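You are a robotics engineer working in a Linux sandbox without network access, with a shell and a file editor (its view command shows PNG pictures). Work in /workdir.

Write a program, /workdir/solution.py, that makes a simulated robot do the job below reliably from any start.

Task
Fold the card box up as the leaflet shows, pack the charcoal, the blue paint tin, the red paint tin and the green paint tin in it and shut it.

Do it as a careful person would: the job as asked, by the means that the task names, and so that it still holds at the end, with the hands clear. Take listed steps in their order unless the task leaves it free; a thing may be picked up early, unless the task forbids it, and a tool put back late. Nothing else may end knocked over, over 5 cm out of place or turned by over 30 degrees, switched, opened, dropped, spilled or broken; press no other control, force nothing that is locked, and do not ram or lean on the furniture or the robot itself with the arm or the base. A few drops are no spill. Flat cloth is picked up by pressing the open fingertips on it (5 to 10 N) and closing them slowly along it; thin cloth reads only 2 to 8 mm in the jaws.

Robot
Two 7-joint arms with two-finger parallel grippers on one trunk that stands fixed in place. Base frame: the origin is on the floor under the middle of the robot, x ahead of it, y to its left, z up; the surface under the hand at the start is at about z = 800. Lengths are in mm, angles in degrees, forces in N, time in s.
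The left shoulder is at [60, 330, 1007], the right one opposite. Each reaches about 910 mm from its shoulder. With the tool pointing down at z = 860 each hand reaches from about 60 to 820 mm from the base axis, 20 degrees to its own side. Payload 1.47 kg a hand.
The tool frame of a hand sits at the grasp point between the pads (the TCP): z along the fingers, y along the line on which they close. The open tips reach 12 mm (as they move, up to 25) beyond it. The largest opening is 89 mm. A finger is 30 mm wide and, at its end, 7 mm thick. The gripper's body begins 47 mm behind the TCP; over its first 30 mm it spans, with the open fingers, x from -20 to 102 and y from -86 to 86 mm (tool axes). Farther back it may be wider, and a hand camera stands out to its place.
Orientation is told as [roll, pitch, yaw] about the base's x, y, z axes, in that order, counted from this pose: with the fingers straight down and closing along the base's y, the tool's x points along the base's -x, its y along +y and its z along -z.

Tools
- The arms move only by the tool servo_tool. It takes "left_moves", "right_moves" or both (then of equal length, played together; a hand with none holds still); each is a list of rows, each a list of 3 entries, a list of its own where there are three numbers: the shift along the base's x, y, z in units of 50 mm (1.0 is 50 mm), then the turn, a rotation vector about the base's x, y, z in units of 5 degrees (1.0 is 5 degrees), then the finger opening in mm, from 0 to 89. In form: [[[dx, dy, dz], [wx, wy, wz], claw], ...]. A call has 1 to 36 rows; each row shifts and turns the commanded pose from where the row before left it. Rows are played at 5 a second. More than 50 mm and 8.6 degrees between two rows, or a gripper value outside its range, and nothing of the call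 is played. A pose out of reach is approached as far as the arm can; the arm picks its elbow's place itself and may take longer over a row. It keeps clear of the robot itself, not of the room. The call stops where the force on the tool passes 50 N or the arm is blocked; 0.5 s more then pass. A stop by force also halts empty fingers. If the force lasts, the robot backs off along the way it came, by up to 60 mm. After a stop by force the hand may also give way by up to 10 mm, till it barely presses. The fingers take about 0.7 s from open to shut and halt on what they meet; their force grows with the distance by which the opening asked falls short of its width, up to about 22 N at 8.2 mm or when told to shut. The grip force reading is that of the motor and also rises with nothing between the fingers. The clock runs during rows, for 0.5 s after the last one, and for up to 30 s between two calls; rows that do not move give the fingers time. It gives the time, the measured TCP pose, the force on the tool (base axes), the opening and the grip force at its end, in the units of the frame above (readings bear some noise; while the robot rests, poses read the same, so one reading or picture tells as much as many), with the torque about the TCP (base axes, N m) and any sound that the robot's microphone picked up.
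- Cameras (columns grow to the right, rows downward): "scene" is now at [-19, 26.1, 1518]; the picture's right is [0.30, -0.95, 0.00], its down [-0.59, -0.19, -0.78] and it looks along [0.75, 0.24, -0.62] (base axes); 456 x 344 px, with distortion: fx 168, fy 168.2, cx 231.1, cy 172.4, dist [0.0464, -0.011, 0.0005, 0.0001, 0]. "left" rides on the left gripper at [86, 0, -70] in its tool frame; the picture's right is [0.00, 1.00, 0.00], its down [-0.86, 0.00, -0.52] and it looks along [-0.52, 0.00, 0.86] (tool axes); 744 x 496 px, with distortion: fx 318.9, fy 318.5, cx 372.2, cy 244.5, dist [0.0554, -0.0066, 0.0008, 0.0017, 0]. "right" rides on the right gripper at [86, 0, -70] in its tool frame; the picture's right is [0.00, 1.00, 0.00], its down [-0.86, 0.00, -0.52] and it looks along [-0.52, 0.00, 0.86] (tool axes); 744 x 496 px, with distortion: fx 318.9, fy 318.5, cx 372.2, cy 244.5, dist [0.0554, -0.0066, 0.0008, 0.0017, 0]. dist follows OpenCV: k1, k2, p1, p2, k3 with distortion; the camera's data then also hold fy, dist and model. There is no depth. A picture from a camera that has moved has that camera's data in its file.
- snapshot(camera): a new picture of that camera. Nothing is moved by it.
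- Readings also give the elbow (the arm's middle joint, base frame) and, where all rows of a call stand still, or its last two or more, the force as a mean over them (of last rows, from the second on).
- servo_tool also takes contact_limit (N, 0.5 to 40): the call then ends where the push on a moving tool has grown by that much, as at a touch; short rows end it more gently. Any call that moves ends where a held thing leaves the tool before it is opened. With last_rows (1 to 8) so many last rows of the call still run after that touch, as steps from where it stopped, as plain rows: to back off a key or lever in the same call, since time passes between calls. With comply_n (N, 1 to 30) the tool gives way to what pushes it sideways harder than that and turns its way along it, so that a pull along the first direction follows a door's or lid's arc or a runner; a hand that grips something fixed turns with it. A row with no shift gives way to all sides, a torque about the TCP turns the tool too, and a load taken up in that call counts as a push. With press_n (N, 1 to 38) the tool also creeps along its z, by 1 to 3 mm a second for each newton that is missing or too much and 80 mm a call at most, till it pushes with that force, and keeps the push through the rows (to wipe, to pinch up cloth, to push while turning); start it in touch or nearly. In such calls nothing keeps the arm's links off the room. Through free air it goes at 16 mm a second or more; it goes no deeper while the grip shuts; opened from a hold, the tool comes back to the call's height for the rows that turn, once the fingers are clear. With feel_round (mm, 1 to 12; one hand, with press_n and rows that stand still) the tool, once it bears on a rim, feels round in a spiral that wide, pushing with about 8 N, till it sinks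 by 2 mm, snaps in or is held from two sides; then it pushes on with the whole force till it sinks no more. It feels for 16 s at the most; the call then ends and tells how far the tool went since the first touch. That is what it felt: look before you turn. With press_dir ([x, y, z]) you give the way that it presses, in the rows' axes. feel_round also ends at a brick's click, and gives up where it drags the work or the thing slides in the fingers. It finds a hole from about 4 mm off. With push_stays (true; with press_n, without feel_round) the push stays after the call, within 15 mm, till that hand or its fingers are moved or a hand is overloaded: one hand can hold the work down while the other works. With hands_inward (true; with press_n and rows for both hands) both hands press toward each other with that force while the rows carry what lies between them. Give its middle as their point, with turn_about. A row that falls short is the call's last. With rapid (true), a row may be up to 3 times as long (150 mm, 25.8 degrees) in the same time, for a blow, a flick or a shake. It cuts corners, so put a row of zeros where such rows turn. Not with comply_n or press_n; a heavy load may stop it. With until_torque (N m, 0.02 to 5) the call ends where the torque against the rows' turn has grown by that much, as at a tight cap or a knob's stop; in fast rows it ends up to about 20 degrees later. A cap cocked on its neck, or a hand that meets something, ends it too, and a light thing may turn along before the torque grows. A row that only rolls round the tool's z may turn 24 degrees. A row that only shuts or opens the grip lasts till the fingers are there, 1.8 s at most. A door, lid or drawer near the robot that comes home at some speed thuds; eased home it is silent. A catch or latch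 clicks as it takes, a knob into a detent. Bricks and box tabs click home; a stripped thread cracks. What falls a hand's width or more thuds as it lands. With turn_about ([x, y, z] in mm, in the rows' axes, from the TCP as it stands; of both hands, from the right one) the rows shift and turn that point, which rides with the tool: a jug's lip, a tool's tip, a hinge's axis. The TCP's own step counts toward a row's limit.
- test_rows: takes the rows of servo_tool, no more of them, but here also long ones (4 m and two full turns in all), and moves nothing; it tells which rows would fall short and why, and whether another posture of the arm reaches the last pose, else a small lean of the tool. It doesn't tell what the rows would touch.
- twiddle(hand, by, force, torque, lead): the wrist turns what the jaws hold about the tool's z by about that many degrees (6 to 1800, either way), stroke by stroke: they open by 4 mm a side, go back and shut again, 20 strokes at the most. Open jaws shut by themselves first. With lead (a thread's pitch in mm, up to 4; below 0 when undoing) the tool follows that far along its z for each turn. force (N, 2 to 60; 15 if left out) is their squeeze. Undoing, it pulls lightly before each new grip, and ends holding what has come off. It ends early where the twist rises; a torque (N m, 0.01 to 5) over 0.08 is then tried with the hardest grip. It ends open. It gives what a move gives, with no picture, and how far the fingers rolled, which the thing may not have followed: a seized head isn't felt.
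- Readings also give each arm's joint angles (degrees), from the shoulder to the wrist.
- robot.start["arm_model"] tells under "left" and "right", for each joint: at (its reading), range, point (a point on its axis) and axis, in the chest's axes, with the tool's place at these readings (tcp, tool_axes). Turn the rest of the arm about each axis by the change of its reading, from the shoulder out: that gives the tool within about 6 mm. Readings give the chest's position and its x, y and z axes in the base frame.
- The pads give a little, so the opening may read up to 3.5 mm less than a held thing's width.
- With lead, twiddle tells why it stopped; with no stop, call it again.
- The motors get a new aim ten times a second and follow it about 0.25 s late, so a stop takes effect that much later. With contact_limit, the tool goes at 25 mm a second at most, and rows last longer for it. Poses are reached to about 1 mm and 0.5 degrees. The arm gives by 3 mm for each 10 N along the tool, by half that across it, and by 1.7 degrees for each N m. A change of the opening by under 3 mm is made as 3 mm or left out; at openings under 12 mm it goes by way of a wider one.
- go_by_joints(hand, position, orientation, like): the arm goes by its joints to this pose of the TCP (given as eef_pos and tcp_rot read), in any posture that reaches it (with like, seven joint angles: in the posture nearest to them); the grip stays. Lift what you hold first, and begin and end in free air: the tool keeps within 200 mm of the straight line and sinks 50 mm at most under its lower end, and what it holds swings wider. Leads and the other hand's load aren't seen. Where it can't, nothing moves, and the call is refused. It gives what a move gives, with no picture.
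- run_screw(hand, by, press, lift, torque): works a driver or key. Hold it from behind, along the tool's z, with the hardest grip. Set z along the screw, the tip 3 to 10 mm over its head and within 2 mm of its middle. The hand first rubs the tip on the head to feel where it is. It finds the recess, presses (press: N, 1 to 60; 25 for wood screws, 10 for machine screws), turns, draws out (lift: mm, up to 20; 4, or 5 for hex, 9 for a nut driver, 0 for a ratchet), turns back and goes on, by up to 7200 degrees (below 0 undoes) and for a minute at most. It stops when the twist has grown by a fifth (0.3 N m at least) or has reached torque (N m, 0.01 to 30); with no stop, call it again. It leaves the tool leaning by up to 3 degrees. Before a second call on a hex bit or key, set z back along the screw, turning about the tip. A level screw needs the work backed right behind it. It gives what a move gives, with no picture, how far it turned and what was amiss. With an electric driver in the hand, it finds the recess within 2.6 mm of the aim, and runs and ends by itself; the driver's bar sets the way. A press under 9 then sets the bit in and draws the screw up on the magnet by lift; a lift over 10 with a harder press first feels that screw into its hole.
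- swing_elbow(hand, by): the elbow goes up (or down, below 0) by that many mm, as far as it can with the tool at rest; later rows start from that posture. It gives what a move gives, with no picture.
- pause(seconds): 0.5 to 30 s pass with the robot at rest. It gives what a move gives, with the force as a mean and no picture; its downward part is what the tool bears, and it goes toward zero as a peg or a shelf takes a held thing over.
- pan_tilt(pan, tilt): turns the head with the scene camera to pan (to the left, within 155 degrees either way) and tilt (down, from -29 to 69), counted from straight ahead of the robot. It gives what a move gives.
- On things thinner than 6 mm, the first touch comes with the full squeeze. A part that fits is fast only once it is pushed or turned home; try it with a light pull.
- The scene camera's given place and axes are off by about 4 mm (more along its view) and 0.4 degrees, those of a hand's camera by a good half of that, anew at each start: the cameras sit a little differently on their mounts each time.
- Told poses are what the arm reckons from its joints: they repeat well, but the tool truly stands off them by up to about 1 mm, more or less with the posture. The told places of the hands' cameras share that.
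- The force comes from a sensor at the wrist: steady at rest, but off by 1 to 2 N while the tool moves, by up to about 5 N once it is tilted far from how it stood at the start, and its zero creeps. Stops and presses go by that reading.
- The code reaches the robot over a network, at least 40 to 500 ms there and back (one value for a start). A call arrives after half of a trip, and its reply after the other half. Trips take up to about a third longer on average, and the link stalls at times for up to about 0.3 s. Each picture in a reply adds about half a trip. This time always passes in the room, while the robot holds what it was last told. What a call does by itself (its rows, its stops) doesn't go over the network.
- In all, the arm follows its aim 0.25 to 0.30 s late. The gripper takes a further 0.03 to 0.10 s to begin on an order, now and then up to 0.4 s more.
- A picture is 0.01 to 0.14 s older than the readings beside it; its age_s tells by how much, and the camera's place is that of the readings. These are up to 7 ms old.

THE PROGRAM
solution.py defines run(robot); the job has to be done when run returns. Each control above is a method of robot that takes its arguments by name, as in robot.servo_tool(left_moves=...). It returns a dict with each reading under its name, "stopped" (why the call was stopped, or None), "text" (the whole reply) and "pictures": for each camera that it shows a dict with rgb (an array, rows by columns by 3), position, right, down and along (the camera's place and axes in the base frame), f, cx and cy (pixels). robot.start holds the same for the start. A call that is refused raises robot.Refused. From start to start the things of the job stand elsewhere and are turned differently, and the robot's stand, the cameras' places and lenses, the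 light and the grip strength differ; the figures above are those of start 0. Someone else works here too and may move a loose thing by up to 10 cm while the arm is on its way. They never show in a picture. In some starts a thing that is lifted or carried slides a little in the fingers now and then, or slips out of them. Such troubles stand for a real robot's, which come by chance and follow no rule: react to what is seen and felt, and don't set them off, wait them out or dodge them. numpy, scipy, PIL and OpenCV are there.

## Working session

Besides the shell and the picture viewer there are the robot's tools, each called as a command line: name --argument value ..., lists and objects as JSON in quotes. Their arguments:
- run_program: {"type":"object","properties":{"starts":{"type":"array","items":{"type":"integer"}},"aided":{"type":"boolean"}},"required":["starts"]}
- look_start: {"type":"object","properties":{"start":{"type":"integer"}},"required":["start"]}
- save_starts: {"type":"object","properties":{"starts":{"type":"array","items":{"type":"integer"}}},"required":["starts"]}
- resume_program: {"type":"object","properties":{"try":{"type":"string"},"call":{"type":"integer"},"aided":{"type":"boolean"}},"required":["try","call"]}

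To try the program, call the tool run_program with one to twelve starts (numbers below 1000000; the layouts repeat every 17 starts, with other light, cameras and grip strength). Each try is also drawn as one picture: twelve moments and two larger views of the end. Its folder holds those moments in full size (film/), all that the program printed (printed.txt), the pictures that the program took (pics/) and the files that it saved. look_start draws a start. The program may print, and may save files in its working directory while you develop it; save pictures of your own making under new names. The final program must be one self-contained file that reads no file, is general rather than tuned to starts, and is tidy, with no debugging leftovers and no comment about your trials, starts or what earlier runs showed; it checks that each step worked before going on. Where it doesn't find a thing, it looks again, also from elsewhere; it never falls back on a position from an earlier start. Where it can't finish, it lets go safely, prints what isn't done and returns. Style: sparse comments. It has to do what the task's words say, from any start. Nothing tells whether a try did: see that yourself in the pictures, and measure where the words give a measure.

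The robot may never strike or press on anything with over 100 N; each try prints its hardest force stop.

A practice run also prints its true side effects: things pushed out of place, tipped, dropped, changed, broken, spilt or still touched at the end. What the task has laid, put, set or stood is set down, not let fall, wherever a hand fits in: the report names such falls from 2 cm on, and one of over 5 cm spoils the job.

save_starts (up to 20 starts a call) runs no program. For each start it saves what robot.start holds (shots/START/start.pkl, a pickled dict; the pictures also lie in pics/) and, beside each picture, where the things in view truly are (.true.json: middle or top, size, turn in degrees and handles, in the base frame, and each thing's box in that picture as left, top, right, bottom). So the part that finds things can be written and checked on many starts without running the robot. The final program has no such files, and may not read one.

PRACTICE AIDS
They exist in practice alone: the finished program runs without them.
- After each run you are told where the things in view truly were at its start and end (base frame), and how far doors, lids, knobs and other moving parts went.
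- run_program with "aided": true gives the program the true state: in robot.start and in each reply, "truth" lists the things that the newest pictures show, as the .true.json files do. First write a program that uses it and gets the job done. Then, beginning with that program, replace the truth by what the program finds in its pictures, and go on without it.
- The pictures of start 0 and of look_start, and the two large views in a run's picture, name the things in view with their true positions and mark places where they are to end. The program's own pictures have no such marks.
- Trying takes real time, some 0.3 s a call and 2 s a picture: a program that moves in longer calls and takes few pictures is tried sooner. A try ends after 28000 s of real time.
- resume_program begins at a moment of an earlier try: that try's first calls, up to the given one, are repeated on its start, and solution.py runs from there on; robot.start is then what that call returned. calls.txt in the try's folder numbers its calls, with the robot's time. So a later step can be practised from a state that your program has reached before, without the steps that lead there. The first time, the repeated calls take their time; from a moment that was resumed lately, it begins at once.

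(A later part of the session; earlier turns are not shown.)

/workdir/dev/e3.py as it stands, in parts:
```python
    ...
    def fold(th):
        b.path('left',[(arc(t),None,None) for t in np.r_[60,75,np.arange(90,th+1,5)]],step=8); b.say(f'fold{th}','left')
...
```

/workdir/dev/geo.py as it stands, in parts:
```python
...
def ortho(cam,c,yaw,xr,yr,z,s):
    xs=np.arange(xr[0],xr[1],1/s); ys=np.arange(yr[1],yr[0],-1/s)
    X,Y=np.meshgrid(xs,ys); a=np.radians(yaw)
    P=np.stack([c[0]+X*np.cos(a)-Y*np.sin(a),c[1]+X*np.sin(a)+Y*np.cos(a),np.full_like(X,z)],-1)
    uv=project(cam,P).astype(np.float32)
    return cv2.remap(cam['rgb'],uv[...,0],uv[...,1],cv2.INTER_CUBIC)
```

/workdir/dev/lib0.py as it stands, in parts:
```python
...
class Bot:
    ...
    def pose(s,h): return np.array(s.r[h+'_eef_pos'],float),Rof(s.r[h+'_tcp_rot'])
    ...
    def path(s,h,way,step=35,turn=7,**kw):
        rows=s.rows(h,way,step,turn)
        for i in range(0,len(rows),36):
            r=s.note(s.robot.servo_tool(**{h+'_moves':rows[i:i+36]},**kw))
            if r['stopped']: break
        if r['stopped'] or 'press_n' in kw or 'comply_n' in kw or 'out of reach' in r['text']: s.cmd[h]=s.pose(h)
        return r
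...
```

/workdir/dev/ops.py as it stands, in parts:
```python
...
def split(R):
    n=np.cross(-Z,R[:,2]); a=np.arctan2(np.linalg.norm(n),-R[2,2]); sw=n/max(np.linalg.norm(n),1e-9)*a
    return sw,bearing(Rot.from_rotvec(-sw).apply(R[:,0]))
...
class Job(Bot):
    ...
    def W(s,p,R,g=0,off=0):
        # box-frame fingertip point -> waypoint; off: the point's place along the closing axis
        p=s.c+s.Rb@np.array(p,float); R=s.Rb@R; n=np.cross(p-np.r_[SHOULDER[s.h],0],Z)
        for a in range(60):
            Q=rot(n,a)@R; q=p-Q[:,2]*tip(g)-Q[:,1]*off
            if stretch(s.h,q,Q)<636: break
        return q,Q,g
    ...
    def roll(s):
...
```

```bash
cd /workdir; mkdir -p src; cat > dev/v1.py <<'EOF'
import pickle,json,numpy as np,cv2,sys
sys.path.insert(0,'dev'); from geo import *
acc=[]
ref=None
for s in (9,0,1,3,4,5,7,8,10,11,12,13,14,15):
    st=pickle.load(open(f'shots/{s}/start.pkl','rb')); cam=st['pictures']['left']
    t=[t for t in json.load(open(f'shots/{s}/pics/000_left.true.json'))['things'] if t['name']=='card box'][0]
    im=ortho(cam,t['centre'],t['yaw']-90,(-350,210),(-165,165),803,2).astype(np.float32)
    g=np.log(im.mean(2)+10); hp=np.clip(g-cv2.GaussianBlur(g,(0,0),8),-.08,.08); ok=cv2.erode((im.mean(2)>60).astype(np.uint8),np.ones((41,41)))
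    hp=hp*ok; b=cv2.GaussianBlur(hp,(0,0),4)
    if ref is None: ref=b; W=np.eye(2,3,dtype=np.float32)
    else:
        try: _,W=cv2.findTransformECC(ref,b,np.eye(2,3,dtype=np.float32),cv2.MOTION_AFFINE,(3,60,1e-5),None,9)
        except Exception as e: print(s,'fail'); continue
    print(s,W.round(3).ravel())
    f=lambda a:cv2.warpAffine(a.astype(np.float32),W,hp.shape[::-1],flags=cv2.INTER_LINEAR|cv2.WARP_INVERSE_MAP)
    acc.append((f(hp),f(ok)))
m=sum(a for a,_ in acc)/np.maximum(sum(b for _,b in acc),1)
cv2.imwrite('dev/b.png',cv2.resize(np.clip(128+m*2000,0,255),None,fx=1.5,fy=1.5))
EOF
python3 dev/v1.py
```

```text
9 [1. 0. 0. 0. 1. 0.]
0 [ 9.850e-01 -5.000e-03  2.095e+01 -4.000e-03  9.930e-01  8.834e+00]
1 fail
3 fail
4 [ 1.004e+00 -9.000e-03  7.752e+00  1.000e-03  1.002e+00 -6.590e-01]
5 fail
7 [ 1.0020e+00 -8.0000e-03  1.1621e+01  4.0000e-03  1.0010e+00 -2.4070e+00]
8 [ 9.9900e-01 -2.0000e-03  1.1859e+01 -6.0000e-03  1.0030e+00  5.3150e+00]
10 [ 1.004e+00 -0.000e+00  6.836e+00 -2.000e-03  1.002e+00  2.531e+00]
11 [ 1.002e+00 -1.000e-03  3.118e+00  2.000e-03  1.003e+00 -7.280e+00]
12 fail
13 [ 9.2100e-01 -1.6000e-02  9.0980e+01  2.7000e-02  1.0210e+00 -3.7521e+01]
14 [ 9.9900e-01 -1.7000e-02  2.0426e+01  5.0000e-03  9.9300e-01 -3.3700e-01]
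15 [ 1.013e+00  5.000e-03 -6.697e+00 -1.200e-02  1.012e+00  4.235e+00][ WARN:0@7.949] global loadsave.cpp:1063 imwrite_ Unsupported depth image for selected encoder is fallbacked to CV_8U.
```

View /workdir/dev/b.png

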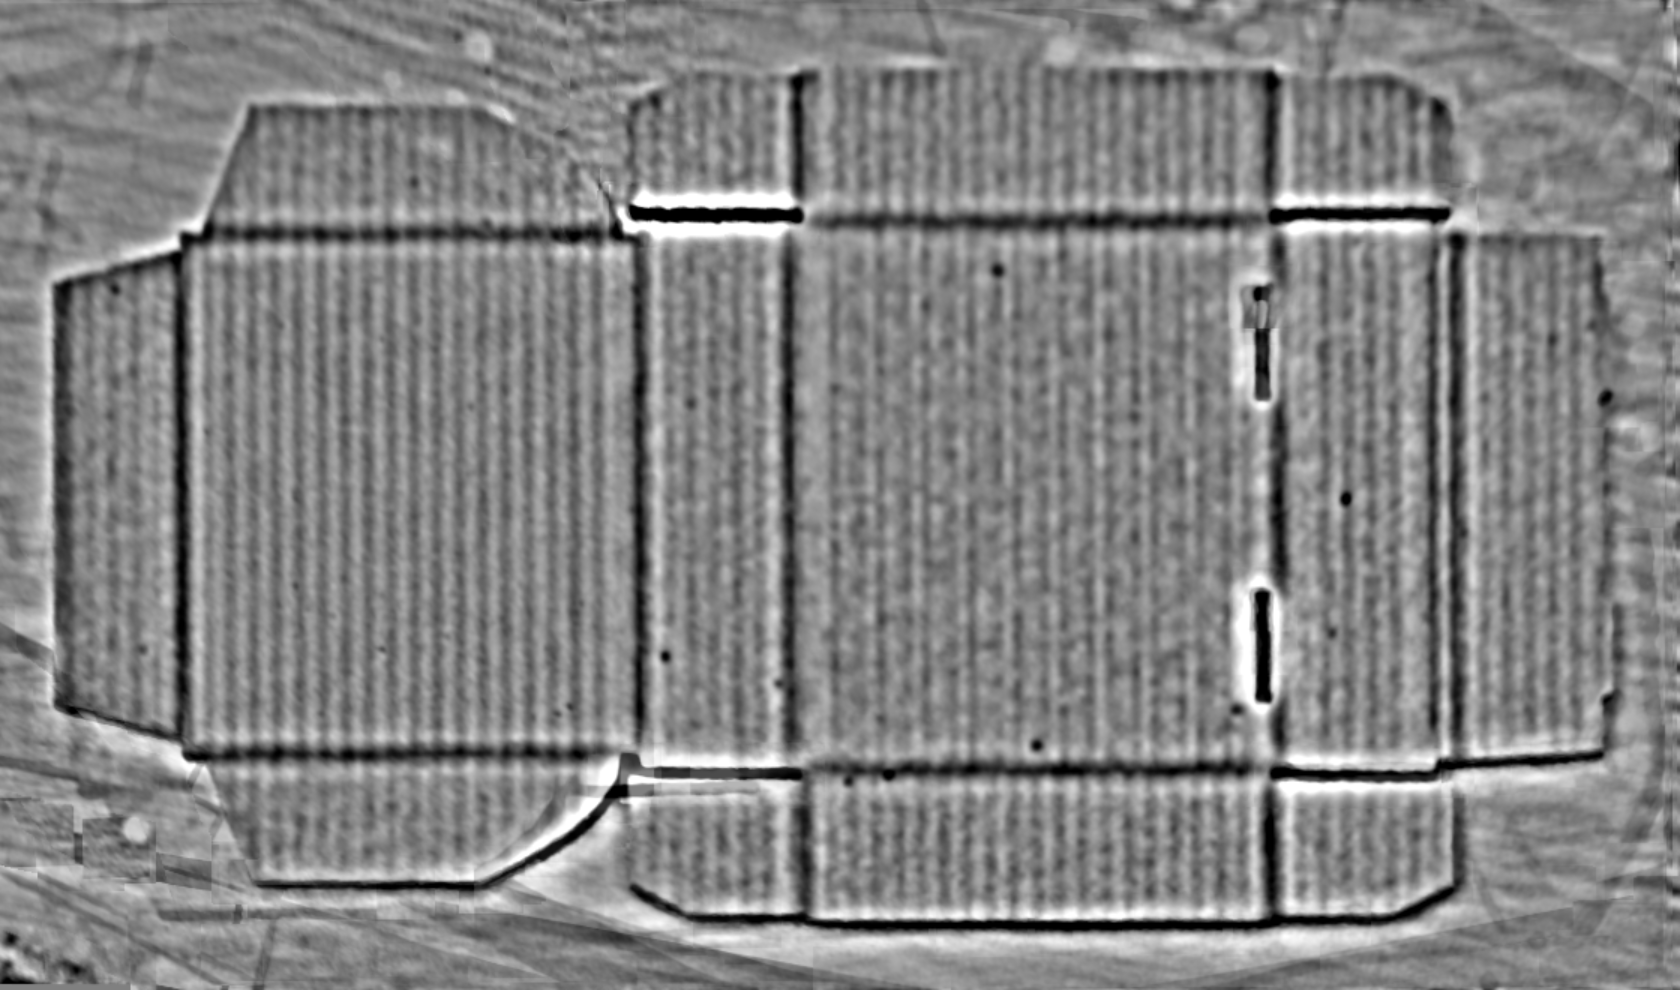

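```bash
cd /workdir; cat > src/a_geo.py <<'EOF'
"""Folds the card box, packs the charcoal and the three paint tins in it and shuts it."""
import cv2
import numpy as np
from scipy.ndimage import gaussian_filter1d
from scipy.optimize import least_squares
from scipy.spatial.transform import Rotation

X, Y, Z = np.eye(3)
SHOULDER = {'left': np.array([60., 330, 1007]), 'right': np.array([60., -330, 1007])}
LENS = np.array([86., 0, -70])
TABLE = 800.


class Failed(Exception):
    pass


def sin(a):
    return np.sin(np.radians(a))


def cos(a):
    return np.cos(np.radians(a))


def wrap(a):
    return (a + 180) % 360 - 180


def unit(v):
    return np.asarray(v, float) / np.linalg.norm(v)


def bearing(v):
    return np.degrees(np.arctan2(v[1], v[0]))


def heading(a):
    return np.array([cos(a), sin(a), 0])


def rot(axis, a):
    return Rotation.from_rotvec(unit(axis) * a, degrees=True).as_matrix()


def place(pose, points):
    """Box-frame points in the base frame; pose is x, y, yaw."""
    return np.asarray(points, float) @ rot(Z, pose[2]).T + [pose[0], pose[1], TABLE]


EOF
cat > src/b_see.py <<'EOF'
class View:
    """A picture with its camera; mount corrects the camera's told place and axes."""

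    def __init__(self, picture, mount=np.zeros(6)):
        self.data, self.mount = picture, mount
        self.rgb = np.asarray(picture['rgb'], np.float32)
        self.axes = np.array([picture['right'], picture['down'], picture['along']])
        self.eye = np.array(picture['position'], float)
        self.grey = np.log(self.rgb.mean(2) + 12)
        soft = cv2.GaussianBlur(self.rgb, (0, 0), 1.2)
        brown = (soft[..., 0] - soft[..., 2] > 0.09 * soft[..., 0] + 4).astype(np.uint8)
        brown = cv2.morphologyEx(brown, cv2.MORPH_CLOSE, np.ones((7, 7), np.uint8))
        self.brown = cv2.erode(brown, np.ones((9, 9), np.uint8)).astype(np.float32)

    def project(self, points, mount=None):
        mount, c = self.mount if mount is None else mount, self.data
        d = ((points - self.eye) @ self.axes.T - mount[:3]) @ Rotation.from_rotvec(mount[3:], degrees=True).as_matrix()
        x, y = np.moveaxis(d[..., :2] / np.maximum(d[..., 2:], 1), -1, 0)
        k1, k2, p1, p2, k3 = c['dist']
        r = np.minimum(x * x + y * y, 3)
        k = 1 + r * (k1 + r * (k2 + r * k3))
        u = x * k + 2 * p1 * x * y + p2 * (r + 2 * x * x)
        v = y * k + 2 * p2 * x * y + p1 * (r + 2 * y * y)
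        return np.stack([u * c['f'] + c['cx'], v * c['fy'] + c['cy']], -1)

    def plane(self, xs, ys, z):
        """Pixels of a level grid; rows run along x, columns along y."""
        return self.project(np.stack(np.broadcast_arrays(xs[:, None], ys[None], float(z)), -1))


def sample(image, pixels):
    flat = pixels.reshape(-1, *pixels.shape[-2:]).astype(np.float32)
    return cv2.remap(image, flat, None, cv2.INTER_LINEAR).reshape(pixels.shape[:-1] + image.shape[2:])


def find_table_edge(view):
    """x of the bench's front edge: the strongest straight step from dark to bright."""
    xs, ys = np.arange(180., 680, 2), np.arange(-200., 700, 6)
    grey = sample(view.grey, view.plane(xs, ys, TABLE))
    grey[grey < 3.6] = np.nan
    step = grey[4:] - grey[:-4]
    seen = np.isfinite(step)
    score = np.clip(np.nan_to_num(step), -0.4, 0.4).sum(1) / np.maximum(seen.sum(1), 40)
    score = gaussian_filter1d(score, 1)
    return xs[score.argmax() + 2] if score.max() > 0.15 else None


def grid_lines(fold):
    """Dark lines on the card that lies flat, as end points in the box frame."""
    flat = lambda *names: all(abs(fold[n]) < 4 for n in names)
    across = lambda y, x0, x1: [[x0, y, 3], [x1, y, 3]]
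    along = lambda x, y0, y1: [[x, y0, 3], [x, y1, 3]]
    lines = []
    if flat('front'):
        lines += [across(-81.5, -85, -72), across(-81.5, -28, 28), across(-81.5, 72, 85)]
        lines += [across(-76, 34, 66), across(-76, -66, -34)]
    if flat('front', 'top', 'inner'):
        lines += [across(-139.3, -85, 85)]
    if flat('back', 'lid'):
        lines += [across(81.5, -85, 85), across(132.5, -82, 82)]
        lines += [across(285.5, -76, 76)] * flat('flap')
    for e, s in ((1, '+'), (-1, '-')):
        lines += [along(e * 87, 145, 272)] * flat('back', 'lid', 'wing' + s)
        if flat('side' + s):
            lines += [along(e * 91.5, -72, 72), along(e * 93, 85, 130), along(e * 93, -130, -85)]
            lines += [across(78.5, e * 98, e * 138), across(-78.5, e * 98, e * 138)]
    return np.array(lines, float).reshape(-1, 2, 3)


def search_box(view, lines, centre, span, yaws):
    """The pose at which the level lines lie best on dark lines of the picture."""
    half, m = int((span + 340) / 2), int(span / 2)
    axis = np.arange(-half, half + 1) * 2.
    planes = {}
    for z in set(lines[:, 0, 2]):
        pixels = view.plane(centre[0] + axis, centre[1] + axis, TABLE + z)
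        planes[z] = np.dstack([sample(view.grey, pixels), sample(view.brown, pixels)])
    best = (0, None)
    for yaw in yaws:
        total, turn = 0, cv2.getRotationMatrix2D((half, half), -float(yaw), 1)
        for z, plane in planes.items():
            grey, brown = cv2.split(cv2.warpAffine(plane, turn, plane.shape[:2]))
            for k in (0, 1):
                g, b = (grey, brown) if k == 0 else (grey.T.copy(), brown.T)
                g = cv2.GaussianBlur(g, (0, 0), sigmaX=1, sigmaY=4)
                dark = np.minimum(np.roll(g, 3, 1), np.roll(g, -3, 1)) - g
                sums = np.cumsum(np.tanh(np.maximum(dark, 0) / 0.03) * b, 0)
                for line in lines[(lines[:, 0, 2] == z) & (lines[:, 0, 1 - k] == lines[:, 1, 1 - k])]:
                    a, c = np.sort(np.round(line[:, k] / 2).astype(int)) + half - m
                    j = int(round(line[0, 1 - k] / 2)) + half - m
                    part = (sums[c:c + 2 * m + 1] - sums[a:a + 2 * m + 1])[:, j:j + 2 * m + 1]
                    total = total + (part.T if k else part)
        i, j = np.unravel_index(total.argmax(), total.shape)
        if total[i, j] > best[0]:
            best = total[i, j], np.r_[centre[:2] + rot(Z, yaw)[:2, :2] @ [2. * (i - m), 2. * (j - m)], yaw]
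    return best[1]


EOF
cat > dev/v2.py <<'EOF'
import pickle,json,time,collections
exec(open('src/a_geo.py').read()+open('src/b_see.py').read())
np.set_printoptions(precision=1,suppress=True)
for s in range(17):
    st=pickle.load(open(f'shots/{s}/start.pkl','rb')); v=View(st['pictures']['left'])
    t=[t for t in json.load(open(f'shots/{s}/pics/000_left.true.json'))['things'] if t['name']=='card box'][0]
    t0=time.time()
    p=search_box(v,grid_lines(collections.defaultdict(float)),np.array([560,220.]),240,np.arange(-180,180,2))
    print(s,p-[*t['centre'][:2],t['yaw']],[find_table_edge(View(st['pictures'][c])) for c in('left','right','scene')],t['centre'][0],round(time.time()-t0,1))
EOF
python3 dev/v2.py
```

```text
0 [-2.9  2.4 -1. ] [np.float64(320.0), None, np.float64(312.0)] 488.0 1.7
1 [-4.8  2.2  0. ] [np.float64(416.0), np.float64(420.0), np.float64(422.0)] 581.0 1.7
2 [-6.3  2.7  0. ] [None, None, np.float64(314.0)] 548.0 1.7
3 [-0.6  0.6  0. ] [np.float64(468.0), np.float64(328.0), np.float64(474.0)] 604.0 1.8
4 [0.5 1.2 0. ] [np.float64(320.0), np.float64(320.0), np.float64(322.0)] 537.0 1.8
5 [-5.  -2.3 -1. ] [np.float64(318.0), np.float64(318.0), np.float64(326.0)] 488.0 1.7
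6 [-2.7  2.3  1. ] [np.float64(672.0), np.float64(270.0), np.float64(270.0)] 486.0 1.7
7 [ 0.1  0.5 -1. ] [np.float64(270.0), None, np.float64(278.0)] 478.0 1.6
8 [-0.  -1.6  0. ] [np.float64(370.0), np.float64(370.0), np.float64(370.0)] 563.0 1.7
9 [0.  5.2 0. ] [np.float64(420.0), np.float64(418.0), np.float64(428.0)] 588.0 1.7
10 [0.  0.2 1. ] [np.float64(470.0), np.float64(470.0), np.float64(484.0)] 665.0 1.8
11 [2.4 3.6 0. ] [np.float64(422.0), np.float64(420.0), np.float64(424.0)] 640.0 1.8
12 [-4.3  1.   1. ] [np.float64(318.0), np.float64(320.0), np.float64(316.0)] 502.0 1.7
13 [6.1 0.3 1. ] [np.float64(422.0), np.float64(422.0), np.float64(418.0)] 584.0 1.7
14 [-0.5 -3.3 -1. ] [np.float64(372.0), np.float64(372.0), np.float64(368.0)] 544.0 1.8
15 [-1.4  4.2  0. ] [np.float64(368.0), np.float64(370.0), np.float64(368.0)] 546.0 1.7
16 [-5.4  2.1  1. ] [np.float64(418.0), np.float64(418.0), np.float64(416.0)] 609.0 1.7
```

```bash
cd /workdir; cat >> src/b_see.py <<'EOF'
OFFSETS = np.arange(-32, 32.1, 0.5)


def pieces(lines, length=30):
    out = []
    for a, b in lines:
        n = max(1, round(np.linalg.norm(b - a) / length))
        out += [[a + (b - a) * k / n, a + (b - a) * (k + 1) / n] for k in range(n)]
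    return np.array(out)


def profiles(view, ends):
    """Grey across each piece of line at OFFSETS (mm), the share of card there, and pixels per mm across."""
    a, b = np.moveaxis(view.project(ends), 1, 0)
    normal = (b - a)[:, ::-1] * [1, -1] / (np.linalg.norm(b - a, axis=1, keepdims=True) + 1e-6)
    normal *= view.data['f'] / np.maximum((ends.mean(1) - view.eye) @ view.axes[2], 30)[:, None]
    along = a[:, None] + (b - a)[:, None] * np.linspace(0.03, 0.97, 16)[:, None]
    pixels = along[:, :, None] + normal[:, None, None] * OFFSETS[:, None]
    return sample(view.grey, pixels).mean(1), sample(view.brown, pixels).min(1), normal


def darkness(grey):
    g = gaussian_filter1d(grey, 2.2, axis=-1)
    left, right = np.roll(g, 8, -1) - g, np.roll(g, -8, -1) - g
    return np.clip(np.minimum((left + right) / 2, 2 * np.minimum(left, right)), 0, None)


def match_lines(view, lines, pose):
    """Finds the lines near pose. Gives the better pose, the matches and how clearly the lines show."""
    ends = pieces(lines)
    middle = ends.mean(1)
    grey, brown, normal = profiles(view, place(pose, ends))
    dark = darkness(grey) * brown
    vote = np.tanh(dark / 0.035)
    pixel, across = view.project(place(pose, middle)), normal / (normal ** 2).sum(1, keepdims=True)
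    slope = np.array([((view.project(place(pose + d, middle)) - pixel) * across).sum(1) for d in np.eye(3)])
    tries = np.mgrid[-12:13, -12:13, -4:4.1:0.5].reshape(3, -1).T
    index = np.clip(np.round((tries @ slope - OFFSETS[0]) * 2).astype(int), 6, len(OFFSETS) - 7)
    rows = np.arange(len(ends))
    best = vote[rows, index].sum(1).argmax()
    window = index[best][:, None] + np.arange(-5, 6)
    weight = np.maximum(dark[rows[:, None], window] - 0.6 * dark[rows[:, None], window].max(1, keepdims=True), 0) + 1e-9
    offset = (weight * OFFSETS[window]).sum(1) / weight.sum(1)
    strength = vote[rows[:, None], window].max(1)
    seen, is_x = brown[rows, index[best]] > 0.5, ends[:, 0, 0] == ends[:, 1, 0]
    clear = min(vote[rows, index[best]][seen & k].sum() / ((seen & k).sum() + 1.5) for k in (is_x, ~is_x))
    return pose + tries[best], (view, middle, pixel + normal * offset[:, None], across, strength), clear


def solve(matches, pose, mount=None):
    """Least squares over the matches for the pose and, where one is given, the camera's mount."""
    def misses(p):
        own = None if mount is None else p[3:]
        out = [((v.project(place(p, m), own) - px) * n).sum(1) * w for v, m, px, n, w in matches]
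        return np.concatenate(out + [(p[:3] - pose) * 0.02] + ([] if mount is None else [p[3:] / [4, 4, 5, .5, .5, .5]]))
    return least_squares(misses, np.r_[pose, [] if mount is None else mount], loss='soft_l1', f_scale=0.5, diff_step=None).x


EOF
cat > dev/v2.py <<'EOF'
import pickle,json,time,collections
exec(open('src/a_geo.py').read()+open('src/b_see.py').read())
np.set_printoptions(precision=1,suppress=True)
L=grid_lines(collections.defaultdict(float))
for s in range(17):
    st=pickle.load(open(f'shots/{s}/start.pkl','rb')); v=View(st['pictures']['left'])
    t=[t for t in json.load(open(f'shots/{s}/pics/000_left.true.json'))['things'] if t['name']=='card box'][0]
    t0=time.time(); T=np.array([*t['centre'][:2],t['yaw']])
    p,m,c=match_lines(v,L,T+[4,-5,2]); p=solve([m],p)
    p,m,c2=match_lines(v,L,p); p2=solve([m],p)
    q=solve([m],p2,np.zeros(6))
    bad=[match_lines(v,L,T+d)[2] for d in ([30,0,0],[0,28,0],[0,51,0],[20,60,15],[0,-51,0])]
    print(s,p2-T,q[:3]-T,q[3:],round(c,2),round(c2,2),np.array(bad)*100,round(time.time()-t0,1))
EOF
python3 dev/v2.py
```

```text
0 [-1.6  1.4 -0.1] [-0.5  3.6 -0.1] [-0.   0.5 -1.7 -0.1  0.2  0.1] 0.63 0.65 [ 1.8 18.3 27.7  9.3 42.7] 0.1
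1 [-5.2  2.6 -0.5] [-1.4  3.1 -0.6] [-0.  -0.2  0.4 -0.4  0.   0. ] 0.68 0.79 [ 2.5 16.5 14.6 12.9  3.8] 0.1
2 [-6.   1.8 -0.1] [-4.7  4.  -0.1] [-0.   0.  -0.1 -0.2  0.3  0.1] 0.82 0.9 [ 3.8 13.3 13.2  8.1 23.8] 0.1
3 [-1.   1.3  0.3] [-0.4  1.9  0.3] [-0.   0.4 -1.   0.   0.   0. ] 0.81 0.86 [ 6.5 18.8 19.3  8.3 23.5] 0.1
4 [-0.5  1.2 -0.3] [-0.2  2.  -0.3] [-0.  -0.6  1.6 -0.1  0.2  0.1] 0.83 0.87 [ 3.1 14.3 22.3  6.4 26.4] 0.1
5 [-3.9 -3.2 -0.3] [-3.2  1.  -0.4] [-0.  -0.2  0.6 -0.1  0.5  0.2] 0.8 0.91 [ 3.  26.  31.6  9.8 34.9] 0.1
6 [-3.6  1.2  0.2] [-3.7  2.   0.2] [-0.  -0.8  3.4 -0.   0.2  0.1] 0.7 0.71 [ 4.4 22.6 17.8 10.5 25.6] 0.1
7 [-0.1 -0.2 -0.3] [ 0.2  2.2 -0.3] [-0.  -0.7  2.4 -0.1  0.3  0.1] 0.84 0.91 [ 4.3 21.1 29.6 10.4 27.4] 0.1
8 [-0.5 -1.   0.1] [-2.8  1.2 -0. ] [-0.   0.4 -1.   0.3  0.2  0.1] 0.84 0.88 [ 2.5 16.1 13.1  5.1 18.2] 0.1
9 [-0.5  4.6 -0.1] [-0.8  4.6 -0.1] [ 0.   0.4 -1.1  0.1 -0.  -0. ] 0.89 0.91 [ 4.7 18.3 28.7  8.2 26.9] 0.1
10 [-0.3 -0.4  0.1] [-0.9  0.1  0.1] [-0.  -0.6  1.7 -0.   0.1  0.1] 0.82 0.84 [ 2.3 14.3 11.3  6.7 16.7] 0.1
11 [ 2.2  3.3 -0. ] [ 0.1  3.6 -0.1] [-0.   0.2 -0.4  0.2  0.1  0. ] 0.82 0.82 [ 5.3 21.  18.4  9.5 28.6] 0.1
12 [-4.5  1.2  0.4] [-2.7  2.   0.4] [-0.  -0.1  0.2 -0.2  0.1  0. ] 0.81 0.9 [ 9.4 17.1 24.3  8.4 32.6] 0.1
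13 [ 4.  -0.1  0.3] [-0.5 -1.   0.3] [ 0.  -0.5  1.5  0.4  0.1  0. ] 0.6 0.58 [ 1.8 15.4 21.9  8.8  9.3] 0.1
14 [-0.8 -2.2 -0.5] [ 0.5 -0.2 -0.6] [-0.  -0.   0.1 -0.2  0.2  0.1] 0.78 0.88 [ 1.9 17.4 20.1  9.  31.7] 0.1
15 [-1.6  3.8  0.5] [-4.1  3.9  0.5] [ 0.  -0.8  3.1  0.3  0.2  0.1] 0.57 0.55 [ 1.  24.8 10.2  8.1 26.1] 0.1
16 [-4.7  2.9  0.2] [-1.6  3.2 -0. ] [ 0.   0.5 -1.5 -0.2  0.   0. ] 0.6 0.69 [ 5.2  6.2  8.7 10.2  4.2] 0.1
```

```bash
cd /workdir; cat >> src/b_see.py <<'EOF'
def colours(view, pixels):
    """Brightness and two log colour ratios (blue to red, green to the others), relative to the wood."""
    def split(rgb):
        r, g, b = np.moveaxis(np.log(rgb + 8), -1, 0)
        return np.stack([(r + g + b) / 3, b - r, g - (r + b) / 2], -1)
    table = view.plane(np.arange(480., 720, 8), np.arange(-500., 600, 8), TABLE)
    wood = np.median(split(sample(view.rgb, table)[sample(view.brown, table) > 0.5]), 0)
    return split(sample(view.rgb, pixels)) - wood


def find_board(view):
    """Corners of the blue-grey board that the goods lie on."""
    xs, ys = np.arange(200., 900, 2), np.arange(-600., 400, 2)
    light, blue, green = np.moveaxis(cv2.GaussianBlur(colours(view, view.plane(xs, ys, TABLE + 9)), (0, 0), 1), -1, 0)
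    mask = ((blue > 0.5) & (blue < 1.0) & (light > -0.9) & (light < 0)).astype(np.uint8)
    count, labels, stats, _ = cv2.connectedComponentsWithStats(cv2.morphologyEx(mask, cv2.MORPH_OPEN, np.ones((3, 3), np.uint8)))
    for k in 1 + np.argsort(-stats[1:, 4])[:3]:
        box = cv2.minAreaRect((np.argwhere(labels == k) * 2. + [xs[0], ys[0]]).astype(np.float32))
        if 135 < min(box[1]) < 175 and 255 < max(box[1]) < 305:
            return cv2.boxPoints(box).astype(float)


EOF
cat > dev/v2.py <<'EOF'
import pickle,json,time,collections
exec(open('src/a_geo.py').read()+open('src/b_see.py').read())
np.set_printoptions(precision=2,suppress=True,linewidth=200)
for s in range(17):
    st=pickle.load(open(f'shots/{s}/start.pkl','rb'))
    th={t['name']:t for c in('left','right','scene') for t in json.load(open(f'shots/{s}/pics/000_{c}.true.json'))['things']}
    out=[]
    for c in ('left','right','scene'):
        v=View(st['pictures'][c]); b=find_board(v)
        t=th.get('goods board')
        out.append(None if b is None else (b.mean(0)-(t['centre'][:2] if t else 0)).round())
        if t:
            g=np.mgrid[-70:70:5,-135:135:5,9:10].reshape(3,-1).T
            col=colours(v,v.project(place([*t['centre'][:2],t['yaw']],g))[None])[0]; out.append(np.median(col,0))
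    print(s,*out)
EOF
python3 dev/v2.py
```

```text
0 None None None
1 None [-0.64  0.4  -0.04] None [-0.16  0.49 -0.05] None [-0.25  0.45 -0.04]
2 None [-0.1   0.54 -0.04] [-2.  2.] [-0.16  0.53 -0.03] [-8.  3.] [-0.22  0.52 -0.04]
3 None [-1.02  0.33 -0.03] None [-0.11  0.44 -0.03] None [-0.31  0.43 -0.03]
4 [-3.  2.] [-0.07  0.51 -0.04] [ 8. -0.] [-0.11  0.52 -0.05] None [-0.17  0.48 -0.04]
5 None [-0.22  0.5  -0.04] [-1.  3.] [-0.17  0.51 -0.04] None [-0.25  0.49 -0.04]
6 [ 507. -300.] [ 506. -305.] None
7 [ 1. -3.] [-0.18  0.55 -0.04] [0. 2.] [-0.16  0.55 -0.04] None [-0.26  0.52 -0.04]
8 None [-0.28  0.52 -0.04] None [-0.19  0.54 -0.04] [  8. -11.] [-0.15  0.53 -0.04]
9 [-5.  8.] [-0.17  0.5  -0.04] [-4. -0.] [-0.15  0.52 -0.04] None [-0.19  0.49 -0.04]
10 None [-1.08  0.48 -0.04] [-4. -0.] [-0.22  0.51 -0.04] None [-0.26  0.47 -0.04]
11 None [-0.26  0.48 -0.04] None [-0.14  0.5  -0.05] None [-0.23  0.48 -0.04]
12 [-3.  3.] [-0.15  0.51 -0.04] [-1. -1.] [-0.16  0.53 -0.04] None [-0.21  0.52 -0.04]
13 None [-0.32  0.5  -0.04] [ 0. -5.] [-0.2   0.51 -0.04] None [-0.19  0.5  -0.04]
14 None None None
15 None [-0.1   0.5  -0.04] None [-0.16  0.49 -0.04] None [-0.18  0.5  -0.04]
16 [-7.  7.] [-0.04  0.51 -0.04] [-4.  0.] [-0.15  0.52 -0.04] None [-0.19  0.5  -0.04]
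```

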